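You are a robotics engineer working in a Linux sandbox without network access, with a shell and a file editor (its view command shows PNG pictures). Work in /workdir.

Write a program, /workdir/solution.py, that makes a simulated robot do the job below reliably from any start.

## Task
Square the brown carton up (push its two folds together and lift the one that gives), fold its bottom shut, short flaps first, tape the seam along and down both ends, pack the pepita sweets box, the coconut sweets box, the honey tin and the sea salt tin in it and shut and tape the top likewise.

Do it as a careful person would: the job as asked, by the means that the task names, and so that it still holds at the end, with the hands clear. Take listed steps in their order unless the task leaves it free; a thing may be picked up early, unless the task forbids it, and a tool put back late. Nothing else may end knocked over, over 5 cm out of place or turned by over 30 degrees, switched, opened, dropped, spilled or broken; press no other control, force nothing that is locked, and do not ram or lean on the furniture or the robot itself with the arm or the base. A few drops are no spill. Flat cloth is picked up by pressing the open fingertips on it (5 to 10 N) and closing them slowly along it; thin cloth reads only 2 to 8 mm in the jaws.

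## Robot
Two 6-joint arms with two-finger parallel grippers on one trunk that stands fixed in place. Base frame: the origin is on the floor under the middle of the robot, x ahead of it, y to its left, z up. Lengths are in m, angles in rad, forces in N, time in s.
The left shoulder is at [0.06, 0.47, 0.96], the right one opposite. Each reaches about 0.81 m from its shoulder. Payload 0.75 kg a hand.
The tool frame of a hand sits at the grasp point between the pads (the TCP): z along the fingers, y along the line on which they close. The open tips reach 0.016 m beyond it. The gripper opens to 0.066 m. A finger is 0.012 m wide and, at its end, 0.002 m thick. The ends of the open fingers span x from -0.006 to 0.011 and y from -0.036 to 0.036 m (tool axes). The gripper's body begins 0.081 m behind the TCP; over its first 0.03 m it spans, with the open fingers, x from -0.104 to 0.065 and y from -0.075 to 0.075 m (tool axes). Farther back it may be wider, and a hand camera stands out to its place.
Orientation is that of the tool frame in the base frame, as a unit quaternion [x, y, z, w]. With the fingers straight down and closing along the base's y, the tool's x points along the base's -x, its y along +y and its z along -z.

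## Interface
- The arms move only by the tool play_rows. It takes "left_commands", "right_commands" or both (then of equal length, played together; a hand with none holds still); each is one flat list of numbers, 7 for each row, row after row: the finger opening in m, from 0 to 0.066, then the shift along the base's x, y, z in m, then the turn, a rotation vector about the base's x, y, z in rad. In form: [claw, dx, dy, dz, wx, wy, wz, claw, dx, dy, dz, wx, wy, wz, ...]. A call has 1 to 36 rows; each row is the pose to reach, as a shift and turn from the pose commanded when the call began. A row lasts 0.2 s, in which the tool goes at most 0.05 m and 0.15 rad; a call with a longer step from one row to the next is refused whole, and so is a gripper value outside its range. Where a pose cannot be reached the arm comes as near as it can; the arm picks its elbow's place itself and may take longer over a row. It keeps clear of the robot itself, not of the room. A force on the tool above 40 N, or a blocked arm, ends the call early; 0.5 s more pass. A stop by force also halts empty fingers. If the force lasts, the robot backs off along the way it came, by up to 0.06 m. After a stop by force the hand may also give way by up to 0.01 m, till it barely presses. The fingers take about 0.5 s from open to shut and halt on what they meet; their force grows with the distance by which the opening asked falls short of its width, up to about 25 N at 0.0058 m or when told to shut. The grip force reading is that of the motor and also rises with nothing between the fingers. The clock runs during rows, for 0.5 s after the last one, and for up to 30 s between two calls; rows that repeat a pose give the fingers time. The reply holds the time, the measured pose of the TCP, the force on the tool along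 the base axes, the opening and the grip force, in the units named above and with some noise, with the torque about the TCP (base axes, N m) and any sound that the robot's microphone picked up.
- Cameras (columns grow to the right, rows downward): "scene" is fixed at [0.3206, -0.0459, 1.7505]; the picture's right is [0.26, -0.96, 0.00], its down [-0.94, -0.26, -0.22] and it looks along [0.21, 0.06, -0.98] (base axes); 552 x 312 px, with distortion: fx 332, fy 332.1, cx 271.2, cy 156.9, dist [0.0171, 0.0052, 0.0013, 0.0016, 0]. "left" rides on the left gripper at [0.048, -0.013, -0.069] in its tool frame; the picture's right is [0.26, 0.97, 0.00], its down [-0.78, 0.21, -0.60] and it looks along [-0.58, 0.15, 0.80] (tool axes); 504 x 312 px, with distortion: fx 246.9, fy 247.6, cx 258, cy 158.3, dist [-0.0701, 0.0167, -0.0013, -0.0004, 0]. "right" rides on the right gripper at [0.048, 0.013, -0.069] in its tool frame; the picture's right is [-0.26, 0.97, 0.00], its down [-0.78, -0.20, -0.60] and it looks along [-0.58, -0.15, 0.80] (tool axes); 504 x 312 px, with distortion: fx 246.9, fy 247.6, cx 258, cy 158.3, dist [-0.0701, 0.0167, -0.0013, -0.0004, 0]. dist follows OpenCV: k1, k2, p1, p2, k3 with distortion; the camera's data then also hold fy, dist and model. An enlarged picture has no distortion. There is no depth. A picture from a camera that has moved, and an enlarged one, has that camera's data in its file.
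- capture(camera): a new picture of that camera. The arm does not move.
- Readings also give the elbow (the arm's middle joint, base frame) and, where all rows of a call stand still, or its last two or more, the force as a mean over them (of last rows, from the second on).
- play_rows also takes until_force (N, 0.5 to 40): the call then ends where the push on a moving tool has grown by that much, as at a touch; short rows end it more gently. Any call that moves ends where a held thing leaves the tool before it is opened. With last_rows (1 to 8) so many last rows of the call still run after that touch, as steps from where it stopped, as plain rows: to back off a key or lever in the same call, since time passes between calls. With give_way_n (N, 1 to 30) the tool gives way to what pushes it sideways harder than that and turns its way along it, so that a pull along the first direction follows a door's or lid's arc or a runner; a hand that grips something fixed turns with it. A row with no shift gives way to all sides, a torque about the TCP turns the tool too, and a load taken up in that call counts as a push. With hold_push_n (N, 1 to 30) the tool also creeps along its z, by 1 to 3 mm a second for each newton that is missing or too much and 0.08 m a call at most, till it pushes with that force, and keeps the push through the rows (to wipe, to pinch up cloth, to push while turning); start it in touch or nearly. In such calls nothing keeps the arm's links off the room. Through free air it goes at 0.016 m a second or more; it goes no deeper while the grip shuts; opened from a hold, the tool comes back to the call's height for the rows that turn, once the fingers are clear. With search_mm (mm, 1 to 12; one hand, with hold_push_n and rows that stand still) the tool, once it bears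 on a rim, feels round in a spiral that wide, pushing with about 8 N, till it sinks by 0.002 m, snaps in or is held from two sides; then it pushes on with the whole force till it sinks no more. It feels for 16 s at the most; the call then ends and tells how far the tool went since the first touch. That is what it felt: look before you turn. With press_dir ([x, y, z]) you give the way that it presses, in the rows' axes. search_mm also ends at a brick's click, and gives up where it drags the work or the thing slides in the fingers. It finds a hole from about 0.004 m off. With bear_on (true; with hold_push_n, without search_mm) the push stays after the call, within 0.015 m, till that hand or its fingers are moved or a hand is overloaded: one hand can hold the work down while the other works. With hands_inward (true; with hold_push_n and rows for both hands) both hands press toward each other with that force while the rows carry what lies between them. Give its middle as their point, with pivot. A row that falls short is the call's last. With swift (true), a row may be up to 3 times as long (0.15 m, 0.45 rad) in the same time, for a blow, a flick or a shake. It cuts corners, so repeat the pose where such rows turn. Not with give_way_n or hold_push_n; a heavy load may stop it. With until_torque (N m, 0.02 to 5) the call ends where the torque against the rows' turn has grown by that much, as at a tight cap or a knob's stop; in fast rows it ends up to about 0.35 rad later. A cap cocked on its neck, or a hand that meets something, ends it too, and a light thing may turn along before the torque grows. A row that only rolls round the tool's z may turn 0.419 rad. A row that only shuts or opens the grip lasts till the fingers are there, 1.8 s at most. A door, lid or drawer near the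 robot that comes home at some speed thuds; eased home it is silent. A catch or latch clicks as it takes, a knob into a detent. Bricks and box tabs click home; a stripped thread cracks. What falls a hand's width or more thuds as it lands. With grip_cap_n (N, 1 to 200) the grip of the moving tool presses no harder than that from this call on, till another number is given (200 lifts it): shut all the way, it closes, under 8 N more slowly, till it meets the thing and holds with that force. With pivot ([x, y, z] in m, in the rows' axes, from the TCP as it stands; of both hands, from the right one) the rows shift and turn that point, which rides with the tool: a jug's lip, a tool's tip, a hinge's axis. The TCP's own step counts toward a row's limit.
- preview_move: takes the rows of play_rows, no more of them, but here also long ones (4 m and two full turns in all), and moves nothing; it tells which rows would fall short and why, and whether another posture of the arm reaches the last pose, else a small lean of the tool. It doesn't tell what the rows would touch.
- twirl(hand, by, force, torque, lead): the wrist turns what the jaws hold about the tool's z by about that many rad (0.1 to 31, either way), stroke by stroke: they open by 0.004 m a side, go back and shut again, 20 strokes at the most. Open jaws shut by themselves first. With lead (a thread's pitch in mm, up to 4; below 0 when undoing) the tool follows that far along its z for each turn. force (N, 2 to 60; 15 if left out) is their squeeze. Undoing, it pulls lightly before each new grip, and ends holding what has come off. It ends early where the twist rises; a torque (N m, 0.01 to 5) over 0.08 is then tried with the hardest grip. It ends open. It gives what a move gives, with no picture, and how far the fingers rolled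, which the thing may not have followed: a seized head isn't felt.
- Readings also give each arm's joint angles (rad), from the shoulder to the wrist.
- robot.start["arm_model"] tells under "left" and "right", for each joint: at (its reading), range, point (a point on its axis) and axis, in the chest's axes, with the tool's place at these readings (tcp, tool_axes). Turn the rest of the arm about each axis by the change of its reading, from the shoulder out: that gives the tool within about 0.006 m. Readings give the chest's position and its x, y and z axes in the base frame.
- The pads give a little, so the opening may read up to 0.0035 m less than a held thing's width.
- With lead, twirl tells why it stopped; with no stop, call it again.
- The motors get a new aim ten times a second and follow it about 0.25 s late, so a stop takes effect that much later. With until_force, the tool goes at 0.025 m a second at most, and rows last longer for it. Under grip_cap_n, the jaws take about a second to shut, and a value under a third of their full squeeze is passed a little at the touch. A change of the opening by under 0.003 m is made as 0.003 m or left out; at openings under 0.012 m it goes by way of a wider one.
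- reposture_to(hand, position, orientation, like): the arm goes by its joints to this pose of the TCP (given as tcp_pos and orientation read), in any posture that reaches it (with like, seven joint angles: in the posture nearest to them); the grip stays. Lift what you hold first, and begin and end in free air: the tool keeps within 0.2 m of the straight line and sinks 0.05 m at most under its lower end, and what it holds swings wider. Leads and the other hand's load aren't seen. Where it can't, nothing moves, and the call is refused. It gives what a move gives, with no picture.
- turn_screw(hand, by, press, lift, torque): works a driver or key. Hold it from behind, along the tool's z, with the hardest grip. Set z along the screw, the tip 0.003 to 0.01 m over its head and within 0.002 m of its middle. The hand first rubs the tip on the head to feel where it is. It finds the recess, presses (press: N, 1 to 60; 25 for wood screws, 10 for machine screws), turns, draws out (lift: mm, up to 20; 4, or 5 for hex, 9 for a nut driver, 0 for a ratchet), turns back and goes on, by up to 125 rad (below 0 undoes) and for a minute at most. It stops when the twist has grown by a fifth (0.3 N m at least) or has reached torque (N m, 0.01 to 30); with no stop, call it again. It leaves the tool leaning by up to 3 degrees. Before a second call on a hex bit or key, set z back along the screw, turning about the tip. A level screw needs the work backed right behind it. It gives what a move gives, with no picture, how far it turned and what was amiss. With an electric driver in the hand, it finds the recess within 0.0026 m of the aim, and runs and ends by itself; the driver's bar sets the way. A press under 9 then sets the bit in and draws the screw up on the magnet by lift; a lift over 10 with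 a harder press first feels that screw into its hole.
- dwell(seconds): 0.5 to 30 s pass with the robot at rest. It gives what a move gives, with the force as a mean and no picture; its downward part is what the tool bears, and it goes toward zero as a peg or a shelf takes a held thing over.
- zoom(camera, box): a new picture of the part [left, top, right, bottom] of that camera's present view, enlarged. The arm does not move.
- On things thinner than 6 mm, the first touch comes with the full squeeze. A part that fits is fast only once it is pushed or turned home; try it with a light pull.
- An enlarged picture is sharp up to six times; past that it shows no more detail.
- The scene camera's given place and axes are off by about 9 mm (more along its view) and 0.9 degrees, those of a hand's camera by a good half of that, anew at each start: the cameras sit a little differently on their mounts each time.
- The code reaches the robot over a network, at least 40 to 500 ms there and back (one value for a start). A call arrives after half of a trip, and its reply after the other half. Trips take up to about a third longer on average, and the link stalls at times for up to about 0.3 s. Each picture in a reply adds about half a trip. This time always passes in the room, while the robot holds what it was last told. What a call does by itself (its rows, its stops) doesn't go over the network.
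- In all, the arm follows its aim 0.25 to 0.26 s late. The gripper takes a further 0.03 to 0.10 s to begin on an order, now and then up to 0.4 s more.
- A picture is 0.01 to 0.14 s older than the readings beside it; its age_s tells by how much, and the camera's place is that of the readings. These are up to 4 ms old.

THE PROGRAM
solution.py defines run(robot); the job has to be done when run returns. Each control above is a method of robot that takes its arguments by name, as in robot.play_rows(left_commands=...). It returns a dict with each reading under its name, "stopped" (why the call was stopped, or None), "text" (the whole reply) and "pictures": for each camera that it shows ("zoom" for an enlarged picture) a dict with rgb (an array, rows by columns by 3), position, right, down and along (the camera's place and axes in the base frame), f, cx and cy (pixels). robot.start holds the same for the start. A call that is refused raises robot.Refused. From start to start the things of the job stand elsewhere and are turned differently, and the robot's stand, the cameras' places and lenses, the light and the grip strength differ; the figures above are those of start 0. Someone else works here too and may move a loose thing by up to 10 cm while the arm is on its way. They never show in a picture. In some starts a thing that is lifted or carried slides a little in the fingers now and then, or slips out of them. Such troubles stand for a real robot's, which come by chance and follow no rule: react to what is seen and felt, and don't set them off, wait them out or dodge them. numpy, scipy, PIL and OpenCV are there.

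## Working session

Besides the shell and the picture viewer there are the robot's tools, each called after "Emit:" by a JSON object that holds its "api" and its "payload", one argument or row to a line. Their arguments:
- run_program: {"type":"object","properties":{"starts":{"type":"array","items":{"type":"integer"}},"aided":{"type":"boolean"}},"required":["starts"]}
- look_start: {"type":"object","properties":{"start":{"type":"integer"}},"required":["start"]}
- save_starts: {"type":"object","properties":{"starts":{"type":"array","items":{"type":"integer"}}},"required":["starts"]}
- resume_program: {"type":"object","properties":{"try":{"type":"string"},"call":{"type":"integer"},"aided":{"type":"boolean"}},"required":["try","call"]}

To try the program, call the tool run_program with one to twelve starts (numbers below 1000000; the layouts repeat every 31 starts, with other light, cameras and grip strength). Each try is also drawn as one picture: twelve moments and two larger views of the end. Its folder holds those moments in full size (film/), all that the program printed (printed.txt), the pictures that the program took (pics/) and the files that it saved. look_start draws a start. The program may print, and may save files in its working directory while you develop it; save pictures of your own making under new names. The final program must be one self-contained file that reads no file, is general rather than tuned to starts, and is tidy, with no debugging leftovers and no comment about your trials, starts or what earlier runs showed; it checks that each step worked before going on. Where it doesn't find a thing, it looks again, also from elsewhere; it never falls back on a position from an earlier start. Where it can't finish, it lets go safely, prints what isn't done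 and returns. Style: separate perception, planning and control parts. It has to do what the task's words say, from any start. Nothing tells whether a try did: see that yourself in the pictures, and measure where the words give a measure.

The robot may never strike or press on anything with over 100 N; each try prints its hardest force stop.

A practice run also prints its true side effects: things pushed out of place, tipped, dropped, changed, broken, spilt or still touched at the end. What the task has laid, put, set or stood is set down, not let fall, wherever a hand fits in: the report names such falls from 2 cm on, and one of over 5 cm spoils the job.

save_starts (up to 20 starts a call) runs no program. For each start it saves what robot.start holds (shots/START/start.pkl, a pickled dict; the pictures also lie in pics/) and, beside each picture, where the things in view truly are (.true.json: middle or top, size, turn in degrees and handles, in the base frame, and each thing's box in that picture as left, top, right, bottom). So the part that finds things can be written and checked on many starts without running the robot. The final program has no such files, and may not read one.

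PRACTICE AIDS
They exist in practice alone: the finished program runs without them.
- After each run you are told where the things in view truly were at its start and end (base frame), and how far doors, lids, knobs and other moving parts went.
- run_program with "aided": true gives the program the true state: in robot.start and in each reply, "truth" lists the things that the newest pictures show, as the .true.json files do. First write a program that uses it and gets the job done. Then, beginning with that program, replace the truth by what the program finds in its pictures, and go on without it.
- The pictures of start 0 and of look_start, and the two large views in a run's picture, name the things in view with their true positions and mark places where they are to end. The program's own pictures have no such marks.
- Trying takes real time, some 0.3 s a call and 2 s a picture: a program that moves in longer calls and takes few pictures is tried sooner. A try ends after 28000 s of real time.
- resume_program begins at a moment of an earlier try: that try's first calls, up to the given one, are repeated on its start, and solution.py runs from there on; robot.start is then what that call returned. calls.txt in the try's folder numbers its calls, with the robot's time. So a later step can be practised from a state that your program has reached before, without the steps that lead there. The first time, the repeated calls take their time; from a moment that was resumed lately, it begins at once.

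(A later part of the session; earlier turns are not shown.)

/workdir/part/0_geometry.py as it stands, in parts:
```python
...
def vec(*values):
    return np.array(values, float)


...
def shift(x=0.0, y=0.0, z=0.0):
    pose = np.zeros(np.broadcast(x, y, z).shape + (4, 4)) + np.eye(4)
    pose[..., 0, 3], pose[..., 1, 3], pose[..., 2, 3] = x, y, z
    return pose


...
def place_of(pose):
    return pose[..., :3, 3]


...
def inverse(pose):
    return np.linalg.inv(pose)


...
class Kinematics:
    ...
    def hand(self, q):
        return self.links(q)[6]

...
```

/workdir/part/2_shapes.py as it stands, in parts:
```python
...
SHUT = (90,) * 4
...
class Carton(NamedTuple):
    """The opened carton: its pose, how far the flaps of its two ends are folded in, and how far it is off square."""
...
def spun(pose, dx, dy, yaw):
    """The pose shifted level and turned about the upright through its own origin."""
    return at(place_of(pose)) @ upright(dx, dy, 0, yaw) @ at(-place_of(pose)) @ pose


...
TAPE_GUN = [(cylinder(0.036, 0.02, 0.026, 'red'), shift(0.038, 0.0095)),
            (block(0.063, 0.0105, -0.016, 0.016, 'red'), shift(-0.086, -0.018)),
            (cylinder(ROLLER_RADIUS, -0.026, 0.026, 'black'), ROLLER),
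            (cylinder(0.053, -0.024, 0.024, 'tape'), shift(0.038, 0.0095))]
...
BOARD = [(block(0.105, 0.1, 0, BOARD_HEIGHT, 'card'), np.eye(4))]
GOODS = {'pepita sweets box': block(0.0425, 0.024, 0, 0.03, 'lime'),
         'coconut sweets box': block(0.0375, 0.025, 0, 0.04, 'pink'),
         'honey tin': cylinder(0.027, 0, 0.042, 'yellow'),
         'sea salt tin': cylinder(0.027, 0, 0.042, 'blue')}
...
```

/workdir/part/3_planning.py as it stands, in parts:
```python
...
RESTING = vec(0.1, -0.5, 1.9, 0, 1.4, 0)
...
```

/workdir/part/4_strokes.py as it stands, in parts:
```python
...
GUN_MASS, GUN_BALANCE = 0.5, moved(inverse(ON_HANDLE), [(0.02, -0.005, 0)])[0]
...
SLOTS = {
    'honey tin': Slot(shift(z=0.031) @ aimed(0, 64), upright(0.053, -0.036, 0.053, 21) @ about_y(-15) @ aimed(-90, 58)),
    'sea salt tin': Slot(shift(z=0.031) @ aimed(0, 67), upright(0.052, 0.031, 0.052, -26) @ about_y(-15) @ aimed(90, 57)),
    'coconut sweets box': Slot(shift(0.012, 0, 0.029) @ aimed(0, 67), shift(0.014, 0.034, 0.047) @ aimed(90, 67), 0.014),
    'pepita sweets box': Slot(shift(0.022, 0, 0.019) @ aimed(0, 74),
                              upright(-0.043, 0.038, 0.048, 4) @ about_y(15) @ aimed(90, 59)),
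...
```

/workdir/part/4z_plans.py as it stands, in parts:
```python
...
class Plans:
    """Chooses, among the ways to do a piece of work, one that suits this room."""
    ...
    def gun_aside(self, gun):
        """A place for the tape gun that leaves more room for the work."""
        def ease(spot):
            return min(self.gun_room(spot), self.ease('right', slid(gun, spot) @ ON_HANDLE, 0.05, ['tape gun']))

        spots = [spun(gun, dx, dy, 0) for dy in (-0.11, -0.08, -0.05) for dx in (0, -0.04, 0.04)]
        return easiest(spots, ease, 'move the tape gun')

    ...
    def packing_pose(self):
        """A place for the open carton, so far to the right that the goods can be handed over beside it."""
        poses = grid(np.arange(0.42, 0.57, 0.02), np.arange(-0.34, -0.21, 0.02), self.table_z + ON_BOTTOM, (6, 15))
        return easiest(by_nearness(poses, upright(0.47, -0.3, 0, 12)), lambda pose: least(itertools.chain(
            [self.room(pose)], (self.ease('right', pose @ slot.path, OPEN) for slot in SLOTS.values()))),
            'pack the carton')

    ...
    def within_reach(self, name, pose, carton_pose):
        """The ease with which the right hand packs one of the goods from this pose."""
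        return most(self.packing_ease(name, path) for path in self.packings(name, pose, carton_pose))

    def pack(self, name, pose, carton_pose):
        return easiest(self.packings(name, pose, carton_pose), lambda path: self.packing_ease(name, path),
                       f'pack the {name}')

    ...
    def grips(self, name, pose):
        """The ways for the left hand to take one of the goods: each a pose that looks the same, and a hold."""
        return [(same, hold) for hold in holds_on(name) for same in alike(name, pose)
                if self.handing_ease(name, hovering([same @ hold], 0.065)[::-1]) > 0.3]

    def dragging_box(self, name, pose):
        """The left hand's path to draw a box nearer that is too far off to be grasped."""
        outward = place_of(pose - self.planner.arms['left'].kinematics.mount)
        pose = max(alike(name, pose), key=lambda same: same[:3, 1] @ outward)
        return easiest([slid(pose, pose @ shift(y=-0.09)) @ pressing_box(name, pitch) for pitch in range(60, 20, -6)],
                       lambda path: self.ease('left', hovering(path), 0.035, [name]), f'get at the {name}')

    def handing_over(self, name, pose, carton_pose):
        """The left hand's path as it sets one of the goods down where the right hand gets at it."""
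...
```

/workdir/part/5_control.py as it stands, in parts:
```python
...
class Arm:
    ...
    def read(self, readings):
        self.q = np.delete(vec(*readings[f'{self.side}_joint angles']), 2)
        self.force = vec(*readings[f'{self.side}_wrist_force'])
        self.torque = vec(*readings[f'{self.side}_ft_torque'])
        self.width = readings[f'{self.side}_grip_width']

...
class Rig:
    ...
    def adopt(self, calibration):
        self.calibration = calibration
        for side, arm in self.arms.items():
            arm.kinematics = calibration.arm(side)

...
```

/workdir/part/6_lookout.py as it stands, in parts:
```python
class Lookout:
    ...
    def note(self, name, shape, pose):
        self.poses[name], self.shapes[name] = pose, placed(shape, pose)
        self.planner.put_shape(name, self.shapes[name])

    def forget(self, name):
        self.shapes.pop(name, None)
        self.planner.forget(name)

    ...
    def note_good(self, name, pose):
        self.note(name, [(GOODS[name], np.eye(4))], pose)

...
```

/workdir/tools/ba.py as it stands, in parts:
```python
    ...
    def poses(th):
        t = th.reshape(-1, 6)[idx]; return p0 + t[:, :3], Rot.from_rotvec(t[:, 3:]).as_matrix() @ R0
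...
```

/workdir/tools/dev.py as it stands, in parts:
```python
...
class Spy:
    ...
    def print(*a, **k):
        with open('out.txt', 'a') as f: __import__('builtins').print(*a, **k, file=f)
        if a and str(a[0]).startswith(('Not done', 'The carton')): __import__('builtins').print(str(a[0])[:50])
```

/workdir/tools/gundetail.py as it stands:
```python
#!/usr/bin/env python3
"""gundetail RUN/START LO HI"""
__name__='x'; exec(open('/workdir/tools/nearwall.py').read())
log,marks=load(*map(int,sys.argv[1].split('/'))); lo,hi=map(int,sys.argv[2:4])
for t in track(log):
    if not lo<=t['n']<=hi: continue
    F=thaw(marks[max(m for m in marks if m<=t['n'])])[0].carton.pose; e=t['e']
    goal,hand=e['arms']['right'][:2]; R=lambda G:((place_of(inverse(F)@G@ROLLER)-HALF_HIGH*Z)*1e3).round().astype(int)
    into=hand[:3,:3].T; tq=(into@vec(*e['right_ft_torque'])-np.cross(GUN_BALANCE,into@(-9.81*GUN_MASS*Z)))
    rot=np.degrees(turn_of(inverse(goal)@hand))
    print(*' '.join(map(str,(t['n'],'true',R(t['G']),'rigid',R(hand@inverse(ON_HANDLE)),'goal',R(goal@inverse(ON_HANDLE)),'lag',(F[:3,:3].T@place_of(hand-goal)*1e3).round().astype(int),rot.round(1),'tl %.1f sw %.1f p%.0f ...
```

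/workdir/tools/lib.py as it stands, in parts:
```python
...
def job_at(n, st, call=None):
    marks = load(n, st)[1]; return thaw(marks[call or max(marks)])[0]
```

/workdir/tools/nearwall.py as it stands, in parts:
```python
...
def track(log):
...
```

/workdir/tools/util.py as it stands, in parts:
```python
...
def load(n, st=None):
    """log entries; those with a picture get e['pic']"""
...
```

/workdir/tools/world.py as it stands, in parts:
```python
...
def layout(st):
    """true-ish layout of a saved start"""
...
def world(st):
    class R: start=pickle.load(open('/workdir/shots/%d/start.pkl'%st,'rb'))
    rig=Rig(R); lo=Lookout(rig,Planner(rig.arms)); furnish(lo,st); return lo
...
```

```bash
cd /workdir && python3 tools/gundetail.py 90/10 322 362 | cut -c1-190; echo; python3 tools/gundetail.py 90/10 490 512 | cut -c1-190
```

```text
322 true [136 0 -19] rigid [135 -13 -13] goal [137 -13 -13] lag [-1 0 0] [0.4 -0.1 0.1] tl -0.9 sw 3.3 p68 push [0 0] f [-3 -1 -4] tq 0.02
323 true [132 2 -55] rigid [132 -12 -49] goal [132 -13 -50] lag [-1 1 1] [0.2 0.1 -0.2] tl -1.1 sw 3.3 p80 push [0 0] f [-4 -2 -5] tq -0.01
324 true [124 -2 -66] rigid [125 -14 -61] goal [126 -13 -51] lag [ 3 0 -10] [-0. -0.3 1.1] tl -1.2 sw 3.1 p81 push [0 0] f [4 2 -5] tq 0.02
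326 true [125 0 -56] rigid [127 -14 -52] goal [129 -15 -43] lag [1 2 -9] [0.3 -0.3 1.1] tl -1.3 sw 3.6 p81 push [0 0] f [1 -1 -6] tq 0.03
327 true [116 5 -55] rigid [116 -9 -50] goal [122 -17 -41] lag [-4 9 -9] [1.2 -0.2 0.7] tl -0.6 sw 3.4 p81 push [-5 0] f [7 1 -4] tq -0.51
328 true [117 -2 -54] rigid [110 -16 -48] goal [113 -21 -41] lag [-3 7 -8] [0.7 -0.3 -0.1] tl 1.4 sw 3.6 p80 push [-5 0] f [8 2 -5] tq -0.63
329 true [116 1 -53] rigid [100 -17 -47] goal [102 -21 -41] lag [-3 5 -6] [0.7 -0.3 -0.3] tl 4.1 sw 4.8 p80 push [-5 0] f [5 1 -5] tq -0.71
330 true [116 1 -54] rigid [90 -17 -45] goal [91 -20 -42] lag [-3 4 -3] [0.6 -0.1 -0.5] tl 7.1 sw 4.7 p81 push [-5 0] f [4 -1 -3] tq -0.85
331 true [116 2 -55] rigid [85 -16 -45] goal [84 -19 -45] lag [-3 3 0] [0.5 -0.1 -0.9] tl 8.9 sw 4.8 p80 push [-5 0] f [6 0 -3] tq -0.85
332 true [116 4 -57] rigid [80 -16 -46] goal [78 -19 -48] lag [-2 3 3] [0.3 0.2 -1.4] tl 10.1 sw 5.2 p81 push [-5 0] f [5 0 -3] tq -0.87
333 true [115 0 -53] rigid [77 -19 -43] goal [77 -19 -34] lag [0 1 -9] [-0.1 -0.4 0.1] tl 10.4 sw 5.3 p77 push [-5 0] f [10 2 -6] tq -0.69
334 true [115 4 -43] rigid [75 -17 -35] goal [73 -16 -27] lag [0 0 -8] [-0. -0.1 -0.3] tl 11.5 sw 5.7 p76 push [-5 0] f [5 -1 -7] tq -0.88 rip
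335 true [117 5 -21] rigid [75 -15 -17] goal [73 -16 -11] lag [1 1 -6] [0.2 -0.2 -0. ] tl 12.0 sw 5.6 p68 push [-5 0] f [7 2 -5] tq -0.71
336 true [115 5 -21] rigid [73 -15 -17] goal [69 -16 -12] lag [1 1 -5] [0.2 -0.3 -0.6] tl 12.0 sw 5.7 p69 push [-5 0] f [8 1 -5] tq -0.92
337 true [128 3 -20] rigid [129 -16 -8] goal [132 -16 -7] lag [-1 0 0] [-0.2 -0.2 0.5] tl -1.5 sw 5.3 p68 push [0 0] f [-3 -2 -4] tq 0.04
338 true [128 5 -40] rigid [131 -16 -27] goal [134 -16 -29] lag [-2 0 1] [0. 0.1 -0. ] tl -1.8 sw 5.7 p76 push [0 0] f [-3 -1 -4] tq -0.04 snap
340 true [127 0 -44] rigid [130 -19 -31] goal [131 -19 -30] lag [0 -1 -1] [-0.3 0.1 0.3] tl -1.5 sw 5.7 p77 push [0 0] f [-2 0 -5] tq -0.02
341 true [117 8 -49] rigid [112 -13 -37] goal [118 -18 -29] lag [-6 6 -8] [0.9 -0.1 0.1] tl 1.0 sw 6.2 p75 push [-6 0] f [6 0 -5] tq -0.61
342 true [116 5 -45] rigid [105 -16 -32] goal [109 -22 -24] lag [-6 6 -8] [0.7 0. -0.3] tl 2.4 sw 6.1 p75 push [-6 0] f [7 1 -6] tq -0.78
343 true [116 6 -45] rigid [96 -20 -32] goal [101 -24 -23] lag [-6 5 -9] [0.9 -0.1 0. ] tl 5.6 sw 7.5 p75 push [-6 0] f [6 1 -6] tq -0.78 rip
344 true [116 7 -45] rigid [85 -20 -31] goal [89 -23 -22] lag [-5 4 -9] [0.7 -0.3 -0.1] tl 8.4 sw 7.9 p75 push [-6 0] f [6 0 -4] tq -0.80
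345 true [116 8 -44] rigid [76 -20 -28] goal [79 -22 -23] lag [-4 3 -6] [0.6 -0.3 -0.2] tl 11.2 sw 8.0 p75 push [-6 0] f [3 -1 -5] tq -0.86
346 true [115 9 -43] rigid [70 -19 -27] goal [71 -21 -25] lag [-3 2 -2] [0.5 -0.2 -0.8] tl 12.7 sw 8.1 p76 push [-6 0] f [4 0 -4] tq -0.84
347 true [115 6 -33] rigid [69 -19 -21] goal [71 -20 -15] lag [-1 2 -7] [0.4 -0.2 0.3] tl 12.3 sw 7.4 p69 push [-6 0] f [8 1 -5] tq -0.68
348 true [116 7 -32] rigid [67 -19 -21] goal [66 -20 -13] lag [0 1 -9] [-0. -0.3 -0.3] tl 13.5 sw 7.7 p69 push [-6 0] f [7 1 -6] tq -0.95
349 true [125 10 -23] rigid [124 -19 -3] goal [125 -20 -2] lag [0 0 -1] [-0.2 -0. 0.2] tl -1.5 sw 8.7 p68 push [0 0] f [-3 -1 -3] tq 0.04
350 true [125 8 -11] rigid [124 -19 9] goal [124 -19 16] lag [2 1 -7] [0.1 -0.4 0.6] tl -1.8 sw 8.3 p66 push [0 0] f [3 2 -5] tq 0.05
351 true [114 10 9] rigid [110 -18 27] goal [112 -18 34] lag [1 1 -6] [0.2 -0.2 0.9] tl -1.6 sw 8.8 p60 push [0 0] f [3 2 -4] tq 0.05
352 true [90 7 16] rigid [83 -20 34] goal [83 -19 39] lag [1 0 -4] [0.1 -0.2 0.5] tl -1.8 sw 8.0 p46 push [0 0] f [2 2 -5] tq 0.06
353 true [93 9 15] rigid [86 -18 34] goal [83 -18 32] lag [2 -1 1] [-0.3 0.1 -0.4] tl -1.9 sw 8.3 p45 push [0 0] f [0 0 -2] tq -0.13
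355 true [95 1 16] rigid [84 -24 33] goal [84 -25 36] lag [1 1 -3] [0.3 -0. 0.3] tl -1.2 sw 8.1 p41 push [0 0] f [2 1 -5] tq 0.00
356 true [100 -1 13] rigid [87 -25 27] goal [85 -26 31] lag [3 2 -4] [0.1 -0.3 -0.1] tl -0.3 sw 7.8 p40 push [0 -8] f [1 0 1] tq -0.59 snap, rip
357 true [103 1 11] rigid [82 -27 19] goal [77 -26 24] lag [4 1 -6] [-0.1 -0.6 -0.4] tl 2.7 sw 8.8 p39 push [0 -8] f [4 1 0] tq -1.01
358 true [100 -1 12] rigid [76 -29 18] goal [69 -24 22] lag [7 -3 -5] [-0.2 -0.6 -0.3] tl 3.5 sw 8.9 p39 push [0 -8] f [4 1 -2] tq -0.90
359 true [92 -2 13] rigid [66 -22 18] goal [62 -21 18] lag [3 -1 -1] [-0.4 -0.2 -0.5] tl 4.0 sw 6.6 p40 push [0 -8] f [1 1 0] tq -0.81
360 true [89 -1 12] rigid [63 -22 17] goal [61 -23 14] lag [-1 1 1] [-0.1 0.3 -1.1] tl 4.5 sw 6.8 p41 push [0 -8] f [-2 -1 3] tq -0.97
361 true [68 -4 13] rigid [40 -26 17] goal [36 -26 14] lag [1 -1 1] [-0.4 0.3 -1.1] tl 5.1 sw 6.9 p41 push [0 -8] f [3 1 2] tq -0.88 rip
362 true [66 -4 12] rigid [38 -26 16] goal [34 -25 13] lag [1 -1 1] [-0.3 -0.1 -1.2] tl 5.0 sw 7.3 p41 push [0 -8] f [2 2 1] tq -1.03

490 true [130 6 -21] rigid [133 -15 -15] goal [136 -16 -14] lag [-3 1 -1] [0.3 -0. 0.1] tl -1.7 sw 5.9 p69 push [0 0] f [-3 -1 -4] tq 0.00
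491 true [125 5 -55] rigid [129 -16 -50] goal [132 -16 -50] lag [-2 0 0] [0. 0. 0.1] tl -1.8 sw 6.1 p81 push [0 0] f [-3 -1 -4] tq 0.01
492 true [122 3 -61] rigid [126 -17 -57] goal [127 -15 -50] lag [2 -1 -7] [0. -0.3 0.6] tl -1.7 sw 5.9 p82 push [0 0] f [4 1 -4] tq -0.01
494 true [127 3 -57] rigid [130 -15 -52] goal [132 -17 -44] lag [1 3 -8] [0.4 -0.5 0.9] tl -1.5 sw 5.5 p80 push [0 0] f [4 1 -5] tq 0.04
495 true [117 10 -56] rigid [115 -9 -51] goal [125 -18 -42] lag [-6 10 -8] [1.2 0.1 1. ] tl -0.1 sw 5.4 p80 push [-5 0] f [7 2 -5] tq -0.46
496 true [115 4 -53] rigid [112 -19 -47] goal [114 -25 -41] lag [-3 6 -6] [0.5 0.1 0.1] tl 0.7 sw 6.2 p81 push [-5 0] f [7 2 -5] tq -0.65
497 true [115 3 -54] rigid [101 -19 -47] goal [105 -24 -43] lag [-3 5 -5] [0.6 -0. 0.1] tl 3.6 sw 6.3 p81 push [-5 0] f [5 -1 -5] tq -0.75
498 true [115 4 -55] rigid [92 -19 -47] goal [94 -23 -44] lag [-3 4 -3] [0.6 -0. -0.4] tl 6.4 sw 6.4 p81 push [-5 0] f [4 1 -4] tq -0.80
499 true [115 6 -55] rigid [87 -19 -46] goal [86 -22 -45] lag [-3 4 0] [0.5 0. -1.2] tl 8.0 sw 7.0 p81 push [-5 0] f [4 -1 -2] tq -0.83
500 true [114 6 -57] rigid [80 -19 -46] goal [79 -22 -48] lag [-3 3 2] [0.3 0.1 -1. ] tl 9.7 sw 7.2 p81 push [-5 0] f [6 -1 -2] tq -0.86
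501 true [116 7 -48] rigid [78 -20 -40] goal [79 -21 -34] lag [0 2 -7] [0.2 -0.1 0.1] tl 10.4 sw 7.3 p76 push [-5 0] f [9 1 -5] tq -0.73 rip
502 true [116 7 -44] rigid [77 -21 -37] goal [75 -20 -29] lag [1 1 -8] [0.2 -0.5 -0.3] tl 11.1 sw 7.7 p76 push [-5 0] f [5 0 -5] tq -0.81
503 true [115 5 -43] rigid [73 -19 -34] goal [70 -18 -26] lag [1 0 -8] [0. -0.5 -0.4] tl 11.7 sw 7.2 p77 push [-5 0] f [5 -1 -6] tq -0.80
504 true [115 9 -42] rigid [73 -18 -33] goal [70 -17 -26] lag [1 1 -7] [-0.1 -0.4 -0.5] tl 11.6 sw 7.8 p77 push [-5 0] f [6 -1 -5] tq -0.81
505 true [115 8 -41] rigid [73 -17 -31] goal [70 -17 -27] lag [1 1 -5] [-0.2 -0.3 -0.6] tl 11.8 sw 7.1 p77 push [-5 0] f [8 0 -5] tq -0.77
506 true [115 9 -41] rigid [73 -17 -31] goal [70 -18 -28] lag [0 1 -2] [0.1 -0.2 -0.8] tl 11.9 sw 7.4 p77 push [-5 0] f [5 -1 -4] tq -0.80
507 true [116 9 -24] rigid [72 -19 -21] goal [70 -18 -15] lag [2 0 -5] [-0.2 -0.2 -0.1] tl 12.1 sw 8.1 p69 push [-5 0] f [8 1 -6] tq -0.82 rip
508 true [113 6 -24] rigid [72 -18 -20] goal [70 -17 -14] lag [2 0 -6] [-0.3 -0.3 -0.1] tl 11.6 sw 7.0 p70 push [-5 0] f [5 1 -6] tq -0.84
509 true [114 9 -22] rigid [72 -17 -18] goal [70 -17 -14] lag [2 0 -5] [-0.3 -0.3 -0.2] tl 11.8 sw 7.7 p69 push [-5 0] f [5 -1 -6] tq -0.76
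510 true [113 7 -22] rigid [72 -17 -18] goal [70 -17 -14] lag [2 1 -4] [-0.2 -0.3 -0.2] tl 11.6 sw 6.9 p70 push [-5 0] f [4 -1 -6] tq -0.69
511 true [116 7 -21] rigid [72 -17 -17] goal [70 -17 -15] lag [1 1 -3] [-0.1 -0.2 -0.3] tl 12.3 sw 6.8 p69 push [-5 0] f [5 0 -5] tq -0.84
512 true [117 8 -22] rigid [72 -17 -18] goal [70 -18 -16] lag [0 2 -2] [-0. -0.1 -0.5] tl 12.6 sw 7.3 p68 push [-5 0] f [8 0 -4] tq -0.86
```

```bash
cd /workdir && cat > /tmp/fw.py <<'EOF'
__name__='x'; exec(open('/workdir/tools/nearwall.py').read())
for a in sys.argv[1:]:
    tr=track(load(*map(int,a.split('/')))[0]); cur=[]
    for t in tr:
        if t['push'][0]<-3 and t['r'][0]>100:
            e=t['e']; hand=t['hand']; into=hand[:3,:3].T; tq=(into@vec(*e['right_ft_torque'])-np.cross(GUN_BALANCE,into@(-9.81*GUN_MASS*Z)))[2]
            cur.append('%d/%d/%.0f%s'%(t['r'][2],t['r'][1],-100*tq,t['heard'].replace('rip','r').replace('snap','S').replace(', ','')))
        elif cur: print(a,t['n'],'tl%.0f sw%.0f'%(last['tl'],last['sw']),' '.join(cur[-9:])); cur=[]
        last=t
EOF
python3 /tmp/fw.py 90/33 90/48 90/39 90/10 89/19 89/10 94/22 2>&1 | cut -c1-170; cat tools/dry | head -80
```

```text
90/33 394 tl3 sw2 -58/-2/67 -55/-5/108 -35/-6/60r -35/-5/117 -15/-9/75r -13/-8/96
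90/33 949 tl4 sw4 -53/4/73 -52/2/82r -52/1/108 -36/0/73Sr -34/0/113 -11/3/85r -11/3/99
Traceback (most recent call last):
  File "/tmp/fw.py", line 3, in <module>
    tr=track(load(*map(int,a.split('/')))[0]); cur=[]
             ~~~~^^^^^^^^^^^^^^^^^^^^^^^^
  File "<string>", line 22, in load
FileNotFoundError: [Errno 2] No such file or directory: '/workdir/runs/090_start48/log.bin'
#!/usr/bin/env python3
"""dry START... -- run solution.py on a kinematic mock; perception returns what is expected"""
import sys, os, signal, glob, json, pickle
signal.alarm(560)
G = dict(__name__='sol', glob=glob, json=json, os=os); exec(compile(open('/workdir/solution.py').read(), 'solution.py', 'exec'), G)
exec(open('/workdir/tools/world.py').read().split('\n', 1)[1], G); exec(open('/workdir/tools/mock.py').read(), G)
os.makedirs('/tmp/dry', exist_ok=True); os.chdir('/tmp/dry')
for st in sys.argv[1:]:
    print('--', st, end=' '); G['DEV'].update(log=[], marks={}); G['DEV'].pop('job', 0); G['run'](G['Mock'](int(st)))
```

```bash
cd /workdir && sed -n '/^SLOTS/,$p' part/4_strokes.py; ls shots | tr '\n' ' '; cat tools/mk
```

```text
SLOTS = {
    'honey tin': Slot(shift(z=0.031) @ aimed(0, 64), upright(0.053, -0.036, 0.053, 21) @ about_y(-15) @ aimed(-90, 58)),
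    'sea salt tin': Slot(shift(z=0.031) @ aimed(0, 67), upright(0.052, 0.031, 0.052, -26) @ about_y(-15) @ aimed(90, 57)),
    'coconut sweets box': Slot(shift(0.012, 0, 0.029) @ aimed(0, 67), shift(0.014, 0.034, 0.047) @ aimed(90, 67), 0.014),
    'pepita sweets box': Slot(shift(0.022, 0, 0.019) @ aimed(0, 74),
                              upright(-0.043, 0.038, 0.048, 4) @ about_y(15) @ aimed(90, 59)),
}


def holds_on(name):
    """The ways for a hand to hold one of the goods firmly, in that thing's frame."""
    middle = raised(at(GOODS[name].corners.mean(0)), 0.002)
    return [middle @ aimed(0, pitch, roll) for roll in (0, 180) for pitch in (75, 60, 48)]


def alike(name, pose):
    """The poses in which one of the goods looks the same."""
    return pose @ about_z(np.arange(0, 360, 20 if name.endswith('tin') else 180))


def pressing_box(name, pitch):
    """The fingertips press on a box's lid, so near its far edge that it does not tip as they draw it along."""
    _, half_width, height = GOODS[name].corners.max(0)
    return shift(0, half_width - 0.01, height + 0.001) @ aimed(90, pitch)


def lifted_across(start, end, height=0.065):
    return joined(start, raised(slid(start, end, 7), height), end)


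def packing(name, pose, carton_pose):
    """The right hand's path from one of the goods into the carton."""
    start, down = pose @ SLOTS[name].hold, carton_pose @ SLOTS[name].path
    return joined(start, raised(start, down[0, 2, 3] - start[2, 3]), down)


0 1 10 11 12 13 14 15 16 17 18 19 2 3 4 5 6 7 8 9 #!/usr/bin/env python3
"""mk final | mk [exp.py] [run[/start]:call]  -> solution.py"""
import sys, base64, py_compile
exec(open('/workdir/tools/lib.py').read()); os.chdir('/workdir')
src = ''.join(open(f).read() for f in sorted(glob.glob('part/*.py')))
if 'final' in sys.argv:
    src = ''.join(l for l in src.splitlines(True) if not l.rstrip().endswith('# dev')).rstrip() + '\n'
else:
    res = []
    for a in sys.argv[1:]:
        if ':' in a:
            r, n = a.split(':'); r = tuple(map(int, r.split('/')))
            log, marks = load(*r); res.append((int(n), base64.b64encode(marks[max(m for m in marks if m <= int(n))]), max(e.get('t', 0) for e in log if e['n'] <= int(n))))
    src += 'RESUME = %r\nJOB_LINE, DEV_LINE = %d, %d\n' % (res, src[:src.index('class Job')].count('\n'), src.count('\n'))
    src += ''.join(open(f).read() for f in ['tools/dev.py'] + [a for a in sys.argv[1:] if a.endswith('.py')])
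open('solution.py', 'w').write(src); py_compile.compile('solution.py', doraise=True)
import ast, collections
_t = ast.parse(''.join(open(f).read() for f in sorted(glob.glob('part/*.py'))))
def _names(body):
    for n in body:
        if isinstance(n, (ast.FunctionDef, ast.ClassDef)): yield n.name
        elif isinstance(n, ast.Assign): yield from (x.id for t in n.targets for x in ast.walk(t) if isinstance(x, ast.Name))
for body in [_t.body] + [n.body for n in _t.body if isinstance(n, ast.ClassDef)]:
    twice = [k for k, c in collections.Counter(_names(body)).items() if c > 1]
    if twice: print('DUPLICATE', twice)
```

```bash
cd /workdir && python3 /tmp/fw.py 90/39 90/10 89/19 89/10 89/16 94/22 2>&1 | cut -c1-150; cat tools/world.py tools/mock.py | cut -c1-200
```

```text
90/39 332 tl11 sw5 -51/3/61 -50/0/72 -50/0/80 -50/0/84 -50/0/83 -51/1/91 -42/0/78r -39/0/93 -14/4/94r
90/39 908 tl14 sw7 -51/3/80Sr -52/3/88 -48/5/79Sr -37/5/81SrSr -33/8/87 -34/7/86 -33/9/95 -16/8/83r -16/6/99
90/10 337 tl12 sw6 -52/-4/63 -52/-2/71 -52/-1/85 -53/-1/85 -55/0/87 -51/-3/69 -42/1/88r -20/1/71 -20/2/92
90/10 349 tl13 sw8 -48/4/61 -44/0/78 -43/2/78r -43/3/80 -42/3/86 -41/4/84 -32/1/68 -31/2/95
90/10 513 tl13 sw7 -40/6/81 -39/5/77 -39/6/80 -22/6/82r -22/3/84 -20/6/76 -20/4/69 -19/4/84 -20/5/86
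90/10 1097 tl12 sw10 -50/0/63 -50/0/74 -51/1/78r -50/4/83 -51/4/85 -45/2/65Sr -40/2/84 -38/3/88 -17/1/86r
89/19 380 tl12 sw6 -52/-4/73 -53/-2/74 -53/-1/77 -54/-2/87 -54/-1/85 -41/-1/74r -41/-2/89 -20/-2/85r -19/-2/90
89/19 946 tl11 sw17 -50/4/61 -51/6/77 -52/4/85 -53/4/87 -56/5/87 -44/3/66Sr -41/5/91 -17/4/70r -17/5/96
89/19 1098 tl9 sw2 -48/4/67 -48/3/89r -48/4/87 -47/4/93 -35/3/76r -33/2/89 -33/2/91 -12/6/82r -11/3/101
Traceback (most recent call last):
  File "/tmp/fw.py", line 3, in <module>
    tr=track(load(*map(int,a.split('/')))[0]); cur=[]
             ~~~~^^^^^^^^^^^^^^^^^^^^^^^^
  File "<string>", line 22, in load
FileNotFoundError: [Errno 2] No such file or directory: '/workdir/runs/089_start10/log.bin'
exec(open('/workdir/tools/lib.py').read())
def layout(st):
    """true-ish layout of a saved start"""
    if st>=100:
        P,front=layout(st%20); g=np.random.default_rng(st); c=P['carton']@shift(y=-.1); d=shift(g.uniform(-.01,.01),g.uniform(-.02,.02))
        B=upright(min(c[0,3]+g.uniform(0,.11),.65),c[1,3]+g.uniform(.33,.37),.73,g.uniform(0,360)); B[0,3]=max(B[0,3],front+.15)
        P={n:d@(B@inverse(P['board'])@p if n in GOODS or n=='board' else p) for n,p in P.items()}
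        P['carton']=d@upright(*place_of(c),g.uniform(-9,22))@shift(y=.1)
        return P,front+d[0,3]
    f='/workdir/shots/%d/layout.pkl'%st
    if os.path.exists(f): return pickle.load(open(f,'rb'))
    S=pickle.load(open('/workdir/shots/%d/start.pkl'%st,'rb')); T={}
    for c in ('left','right','scene'):
        T.update({t['name']:t for t in json.load(open('/workdir/shots/%d/pics/000_%s.true.json'%(st,c)))['things']})
    v=View(S['pictures']['scene'],'scene'); v.balls=tuple(map(np.concatenate,zip(*[Arm(s,S).balls() for s in SIDES]))); v.screens=[PLATFORM]
    P={n:upright(*T[n]['centre'][:2],.738,T[n]['yaw']) for n in GOODS}
    t=T.get('brown carton')
    P['carton']=upright(*t['centre'][:2],.73,t['yaw']+90)@shift(y=.1) if t else located(FLAT_CARTON,[v],vec(.56,-.06,.73),.08,range(-30,31,5))[0]
    c=place_of(P['carton']@shift(y=-.1)); t=T.get('red tape gun')
    P['tape gun']=upright(*t['centre'],t['yaw']) if t else located(TAPE_GUN,[v],c+[.04,-.38,.029],.08,range(-8,13,4))[0]
    P['board']=upright(*np.mean([place_of(P[n]) for n in GOODS],0)[:2],.73,T['honey tin']['yaw'])
    front={2:.33,19:.235,18:.21,4:.21,5:.33,13:.27}.get(st) or table_extent([v],.73)[0]
    pickle.dump((P,front),open(f,'wb')); return P,front
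def furnish(lookout,st):
    P,front=layout(st); pl=lookout.planner; y=(P['carton']@shift(y=-.1))[1,3]
    lookout.table_z,lookout.table_front=.73,front
    pl.put('table',[(front,y-.65,0),(1.4,y+.55,.73)]); pl.put('leaflet',[(-.005,y-.25,0),(.2,y+.25,.33)],shift(front+.41,0,.73)@about_y(29))
    for n,p in P.items(): lookout.note(n,{'carton':FLAT_CARTON,'tape gun':TAPE_GUN,'board':BOARD}.get(n) or [(GOODS[n],np.eye(4))],p)
def world(st):
    class R: start=pickle.load(open('/workdir/shots/%d/start.pkl'%st,'rb'))
    rig=Rig(R); lo=Lookout(rig,Planner(rig.arms)); furnish(lo,st); return lo
def why(pl,s,path,opening=.02,touching=('carton',),carried=()):
    """digit = ease; r reach, s singular, 4/6 -> f/t, c collision, e elbow"""
    e=pl.rated(s,path,opening,touching,carried)[0]
    if e>0: return str(min(9,int(e*10)))
    path=joined(path); out=[]
    for q in pl.arms[s].kinematics.postures(filled_in([joined(path[0],path)],.02,6)[0]):
        if not np.isfinite(q).all() or q[:,2].min()<.38: return '.'
        sl=np.r_[np.minimum(q-JOINT_LOW,JOINT_HIGH-q).min(0)-.03-(abs(np.diff(q,axis=0)).max(0)>3),abs(q[:,4]).min()-STRAIGHT_WRIST,pl.clearance(s,q,opening,touching,carried=carried).min()]
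        out.append((sl.min(),'wSefbtsc'[sl.argmin()]))
    return max(out)[1]

def blame(pl,s,path,opening=.02,touching=('carton',),carried=()):
    path=joined(path); out=[]; K=pl.arms[s].kinematics
    for q in K.postures(filled_in([joined(path[0],path)],.02,6)[0]):
        if not np.isfinite(q).all(): return 'unreachable %s'%np.isfinite(q).all(1).mean()
        sl=np.r_[np.minimum(q-JOINT_LOW,JOINT_HIGH-q).min(0)-.03,2*(abs(q[:,4]).min()-STRAIGHT_WRIST),1-abs(np.diff(q,axis=0)).max()]/.25
        c,r=K.balls(q,opening,carried); G={}
        for n in pl.boxes.keys()-set(touching):
            g=pl.distances(c,pl.boxes.keys()-{n})-r; g[...,r<=.01]+=.02*bool(touching); G[n]=(round(g.min()*1e3),np.unravel_index(g.argmin(),g.shape))
        n=min(G,key=lambda n:G[n][0]); out.append((round(sl.min(),2),'wSefbtsj'[sl.argmin()],n,G[n][0],'ball%d@%d/%d'%(G[n][1][1],G[n][1][0],len(q))))
    return ' '.join(map(str,max(out)))
class Mock:
    class Refused(Exception): pass
    def __init__(s, st):
        s.st = st; s.start = pickle.load(open('/workdir/shots/%d/start.pkl' % (st % 20), 'rb')); s.r = dict(s.start, stopped=None, heard='rip'); s.t = 0
        s.r['truth'] = json.load(open('/workdir/shots/3/pics/000_scene.true.json'))['things']; s.held = {k: 0 for k in SIDES}
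    def out(s):
        for k, a in DEV['job'].rig.arms.items():
            s.r[k + '_joint angles'] = np.insert(a.goal_q, 2, 0)
            if a.opening > s.held[k]: s.held[k] = 0
            s.r[k + '_grip_width'] = max(a.opening, s.held[k])
        return dict(s.r, t=round(s.t))
    def play_rows(s, **kw):
        for k in SIDES:
            if k + '_commands' in kw:
                rows = np.reshape(kw[k + '_commands'], (-1, 7)); assert np.isfinite(rows).all() and 0 <= rows[0, 0] <= OPEN
                f = sys._getframe()
                while f and f.f_code.co_name != 'grasp': f = f.f_back
                if f and rows[0, 0] == 0: s.held[k] = f.f_locals['width'] - .002
        s.t += .7 + .2 * len(rows); return s.out()
    def reposture_to(s, **kw): s.t += 2.5; return s.out()
    def dwell(s, seconds): s.t += seconds; return s.out()
    def capture(s, camera): s.t += 1; return dict(pictures=s.start['pictures'])
    def zoom(s, camera, box): s.t += 1; return dict(pictures=dict(zoom=s.start['pictures'][camera]))
def calibrated(views): return Calibration(), None, 0
Lookout.take_stock = lambda self, *a: furnish(self, self.rig.robot.r.st)
def located(shape, views, around, *a, **k): return sys._getframe(1).f_locals['last'], 1
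def measured_carton(expected, *a): return expected, 1
Lookout.confirm = lambda *a: None
def state(tag=''): pass
def compare(tag=''): print(tag[0], end='')

def print(*a, **k):
    if sys._getframe(1).f_code.co_name not in ('press', 'roll', 'feel_top', 'line_up', 'sees_tape', 'cut', 'square_up', 'find_carton'): __import__('builtins').print(*a, **k)
def goods(*a): pass
Lookout.find_packed = Lookout.forget
Lookout.gun_give = lambda *a: np.zeros(5); Taper.bearing = lambda *a: (20, .1)
def bare_spots(*a): return 0
Lookout.gun_slide = lambda *a: 0
```

Emit:
{"api": "save_starts", "payload": {
  "starts": [20,21,22,23,24,25,26,27,28,29,30]
}}

```text
shots/20: start.pkl, pics/000_scene.true.json, pics/000_right.true.json, pics/000_left.true.json
shots/21: start.pkl, pics/000_scene.true.json, pics/000_right.true.json, pics/000_left.true.json
shots/22: start.pkl, pics/000_scene.true.json, pics/000_right.true.json, pics/000_left.true.json
shots/23: start.pkl, pics/000_scene.true.json, pics/000_right.true.json, pics/000_left.true.json
shots/24: start.pkl, pics/000_scene.true.json, pics/000_right.true.json, pics/000_left.true.json
shots/25: start.pkl, pics/000_scene.true.json, pics/000_right.true.json, pics/000_left.true.json
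shots/26: start.pkl, pics/000_scene.true.json, pics/000_right.true.json, pics/000_left.true.json
shots/27: start.pkl, pics/000_scene.true.json, pics/000_right.true.json, pics/000_left.true.json
shots/28: start.pkl, pics/000_scene.true.json, pics/000_right.true.json, pics/000_left.true.json
shots/29: start.pkl, pics/000_scene.true.json, pics/000_right.true.json, pics/000_left.true.json
shots/30: start.pkl, pics/000_scene.true.json, pics/000_right.true.json, pics/000_left.true.json
```

```bash
cd /workdir && cat > /tmp/ho.py <<'EOF'
exec(open('/workdir/tools/world.py').read())
rng=np.random.default_rng(int(sys.argv[1])); N=int(sys.argv[2])
cals=[job_at(r,s).rig.calibration for r,s in ((90,33),(90,39),(90,10),(89,19))]
for st in map(int,sys.argv[3:]):
    outs=[]
    for k in range(N):
        lo=world(st); lo.rig.adopt(cals[rng.integers(4)]); pl=lo.planner; P=Plans(pl,.73,lo.table_front)
        for a in lo.rig.arms.values(): a.q=a.goal_q=RESTING
        d=shift(*rng.normal(0,.008,2))
        for n in GOODS: lo.note_good(n,spun(d@lo.poses[n],*rng.normal(0,.001,2),rng.normal(0,2)))
        lo.note('board',BOARD,d@lo.poses['board']); lo.note('tape gun',TAPE_GUN,P.gun_aside(lo.poses['tape gun']))
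        C=Carton(spun(P.packing_pose(),*rng.normal(0,.004,2),rng.normal(0,2)),lower=SHUT); lo.note('carton',C.shape,C.pose); o=''
        for n in SLOTS:
            pose=lo.poses[n]
            try:
                if P.within_reach(n,pose,C.pose)<.4:
                    try: path=P.handing_over(n,pose,C.pose); o+='h'
                    except NoWay:
                        o+='G'*bool(P.grips(n,pose)); path=P.dragging_box(n,pose); o+='d%.0f'%np.degrees(np.arcsin(-path[0,2,2]))
                        pose=path[-1]@inverse(path[0])@pose; lo.note_good(n,pose); o+='(%.0f)'%(1e3*np.abs(place_of(inverse(lo.poses['board'])@pose)[:2]).max())
                        path=P.handing_over(n,pose,C.pose)
                    pose=path[-1]@inverse(path[0])@pose; lo.note_good(n,pose)
                else: o+='.'
                P.pack(n,pose,C.pose)
            except NoWay as e: o+='!'
            lo.forget(n)
        outs.append(o)
    print(st,' '.join(outs),flush=True)
EOF
time (timeout 280 python3 /tmp/ho.py 0 3 14 1 $(seq 0 2 12) $(seq 16 2 30) > /tmp/ho0.txt 2>&1 & timeout 280 python3 /tmp/ho.py 1 3 14 $(seq 3 2 29) > /tmp/ho1.txt 2>&1; wait); cat /tmp/ho0.txt /tmp/ho1.txt | cut -c1-150; grep -n "^GOODS\|^BOARD" -A3 part/2_shapes.py
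```

```text
14 hhd48(50)h hhd48(47)h hhd54(46)h
1 hhd24(46)!d60(138) hhd24(46)d30(139) hhd54(43)h
0 hhhh hhhh hhd30(48)h
2 hhhh hhhh hhhh
4 h.hh h.hh h.hh
6 hhhh hhhh hhhh
8 hhhh hhhh hhhh
10 hhhh hhhh hhhh
12 hhhd30(62) hhhh hhhh
16 hhhh hhhh hhhh
18 h.hh h.hh h.hh
20 hhhh hhhh hhhh
22 hhhh hhhh hhhh
24 hhhh .hh. hhhh
26 hhGd60(53)!Gd60(136)! hhGd60(48)!Gd60(139)! hhGd54(50)!Gd60(137)!
28 hhGd60(138)!Gd60(62)! hhGd60(137)!Gd60(57)! hhGd60(139)!Gd60(59)!
30 hhhh hhhh hhhh
14 hhd48(45)h hhd48(51)h hhd48(48)h
3 hhhh hhhh hhd30(55)h
5 hhhh hhhh hhhh
7 hhhh hhhh hhhh
9 hhhh hhhh hhhh
11 hhhh hhhh hhhh
13 hhhh hhhh hhhh
15 .hhh .hhh .hhh
17 hhhh hhhh hhhh
19 .hhh .hhh .hhh
Traceback (most recent call last):
  File "/tmp/ho.py", line 12, in <module>
    C=Carton(spun(P.packing_pose(),*rng.normal(0,.004,2),rng.normal(0,2)),lower=SHUT); lo.note('carton',C.shape,C.pose); o=''
                  ~~~~~~~~~~~~~~^^
  File "/workdir/part/4z_plans.py", line 208, in packing_pose
    return easiest(by_nearness(poses, upright(0.47, -0.3, 0, 12)), lambda pose: least(itertools.chain(
  File "/workdir/part/3_planning.py", line 169, in easiest
    raise NoWay(f'no room or reach to {what}')
NoWay: no room or reach to pack the carton
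368:BOARD_HEIGHT = 0.008
369:BOARD = [(block(0.105, 0.1, 0, BOARD_HEIGHT, 'card'), np.eye(4))]
370:GOODS = {'pepita sweets box': block(0.0425, 0.024, 0, 0.03, 'lime'),
371-         'coconut sweets box': block(0.0375, 0.025, 0, 0.04, 'pink'),
372-         'honey tin': cylinder(0.027, 0, 0.042, 'yellow'),
373-         'sea salt tin': cylinder(0.027, 0, 0.042, 'blue')}
real	0m55.783s
user	1m20.559s
sys	0m0.279s
```

```bash
cd /workdir && python3 - <<'EOF'
exec(open('/workdir/tools/world.py').read())
for st in range(31):
    P,front=layout(st); c=place_of(P['carton']@shift(y=-.1))
    print(st,'front %.3f carton %.3f %.3f d %.3f gun %.3f %.3f dg %.3f board %.2f %.2f'%(front,c[0],c[1],c[0]-front,*place_of(P['tape gun'])[:2],P['tape gun'][0,3]-front,*place_of(P['board'])[:2]))
EOF
```

```text
0 front 0.370 carton 0.483 -0.135 d 0.113 gun 0.624 -0.537 dg 0.254 board 0.53 0.22
1 front 0.365 carton 0.488 -0.150 d 0.123 gun 0.562 -0.568 dg 0.197 board 0.64 0.19
2 front 0.330 carton 0.492 -0.148 d 0.162 gun 0.572 -0.465 dg 0.242 board 0.53 0.22
3 front 0.330 carton 0.478 -0.071 d 0.148 gun 0.572 -0.459 dg 0.242 board 0.57 0.28
4 front 0.210 carton 0.328 -0.237 d 0.118 gun 0.340 -0.626 dg 0.130 board 0.41 0.08
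5 front 0.330 carton 0.459 -0.212 d 0.129 gun 0.492 -0.574 dg 0.162 board 0.51 0.15
6 front 0.260 carton 0.440 -0.160 d 0.180 gun 0.474 -0.547 dg 0.214 board 0.53 0.18
7 front 0.250 carton 0.332 -0.118 d 0.082 gun 0.457 -0.540 dg 0.207 board 0.46 0.15
8 front 0.260 carton 0.440 -0.210 d 0.180 gun 0.480 -0.590 dg 0.220 board 0.45 0.14
9 front 0.415 carton 0.538 -0.191 d 0.123 gun 0.583 -0.577 dg 0.168 board 0.54 0.17
10 front 0.315 carton 0.468 -0.113 d 0.153 gun 0.579 -0.504 dg 0.264 board 0.52 0.24
11 front 0.230 carton 0.390 -0.210 d 0.160 gun 0.440 -0.589 dg 0.210 board 0.43 0.13
12 front 0.325 carton 0.480 -0.094 d 0.155 gun 0.530 -0.505 dg 0.205 board 0.55 0.25
13 front 0.270 carton 0.385 -0.165 d 0.115 gun 0.498 -0.560 dg 0.228 board 0.46 0.17
14 front 0.390 carton 0.513 -0.144 d 0.123 gun 0.580 -0.545 dg 0.190 board 0.58 0.19
15 front 0.240 carton 0.390 -0.210 d 0.150 gun 0.450 -0.602 dg 0.210 board 0.43 0.12
16 front 0.335 carton 0.483 -0.162 d 0.148 gun 0.544 -0.504 dg 0.209 board 0.51 0.20
17 front 0.340 carton 0.518 -0.129 d 0.178 gun 0.498 -0.519 dg 0.158 board 0.51 0.17
18 front 0.210 carton 0.355 -0.240 d 0.145 gun 0.358 -0.638 dg 0.148 board 0.37 0.09
19 front 0.235 carton 0.359 -0.200 d 0.124 gun 0.400 -0.568 dg 0.165 board 0.43 0.07
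20 front 0.210 carton 0.378 -0.228 d 0.168 gun 0.372 -0.606 dg 0.162 board 0.46 0.14
21 front 0.465 carton 0.452 -0.208 d -0.013 gun 0.533 -0.614 dg 0.068 board 0.49 0.13
22 front 0.420 carton 0.411 -0.177 d -0.009 gun 0.510 -0.530 dg 0.090 board 0.51 0.13
23 front 0.285 carton 0.413 -0.139 d 0.128 gun 0.470 -0.540 dg 0.185 board 0.49 0.15
24 front 0.285 carton 0.421 -0.150 d 0.136 gun 0.479 -0.540 dg 0.194 board 0.41 0.11
25 front 0.365 carton 0.540 -0.183 d 0.175 gun 0.535 -0.557 dg 0.170 board 0.60 0.19
26 front 0.450 carton 0.450 -0.174 d -0.000 gun 0.505 -0.535 dg 0.055 board 0.50 0.15
27 front 0.230 carton 0.355 -0.241 d 0.125 gun 0.419 -0.603 dg 0.189 board 0.49 0.09
28 front 0.440 carton 0.339 -0.173 d -0.101 gun 0.463 -0.511 dg 0.023 board 0.47 0.20
29 front 0.410 carton 0.444 -0.097 d 0.034 gun 0.489 -0.516 dg 0.079 board 0.56 0.22
30 front 0.320 carton 0.439 -0.136 d 0.119 gun 0.479 -0.537 dg 0.159 board 0.54 0.20
```

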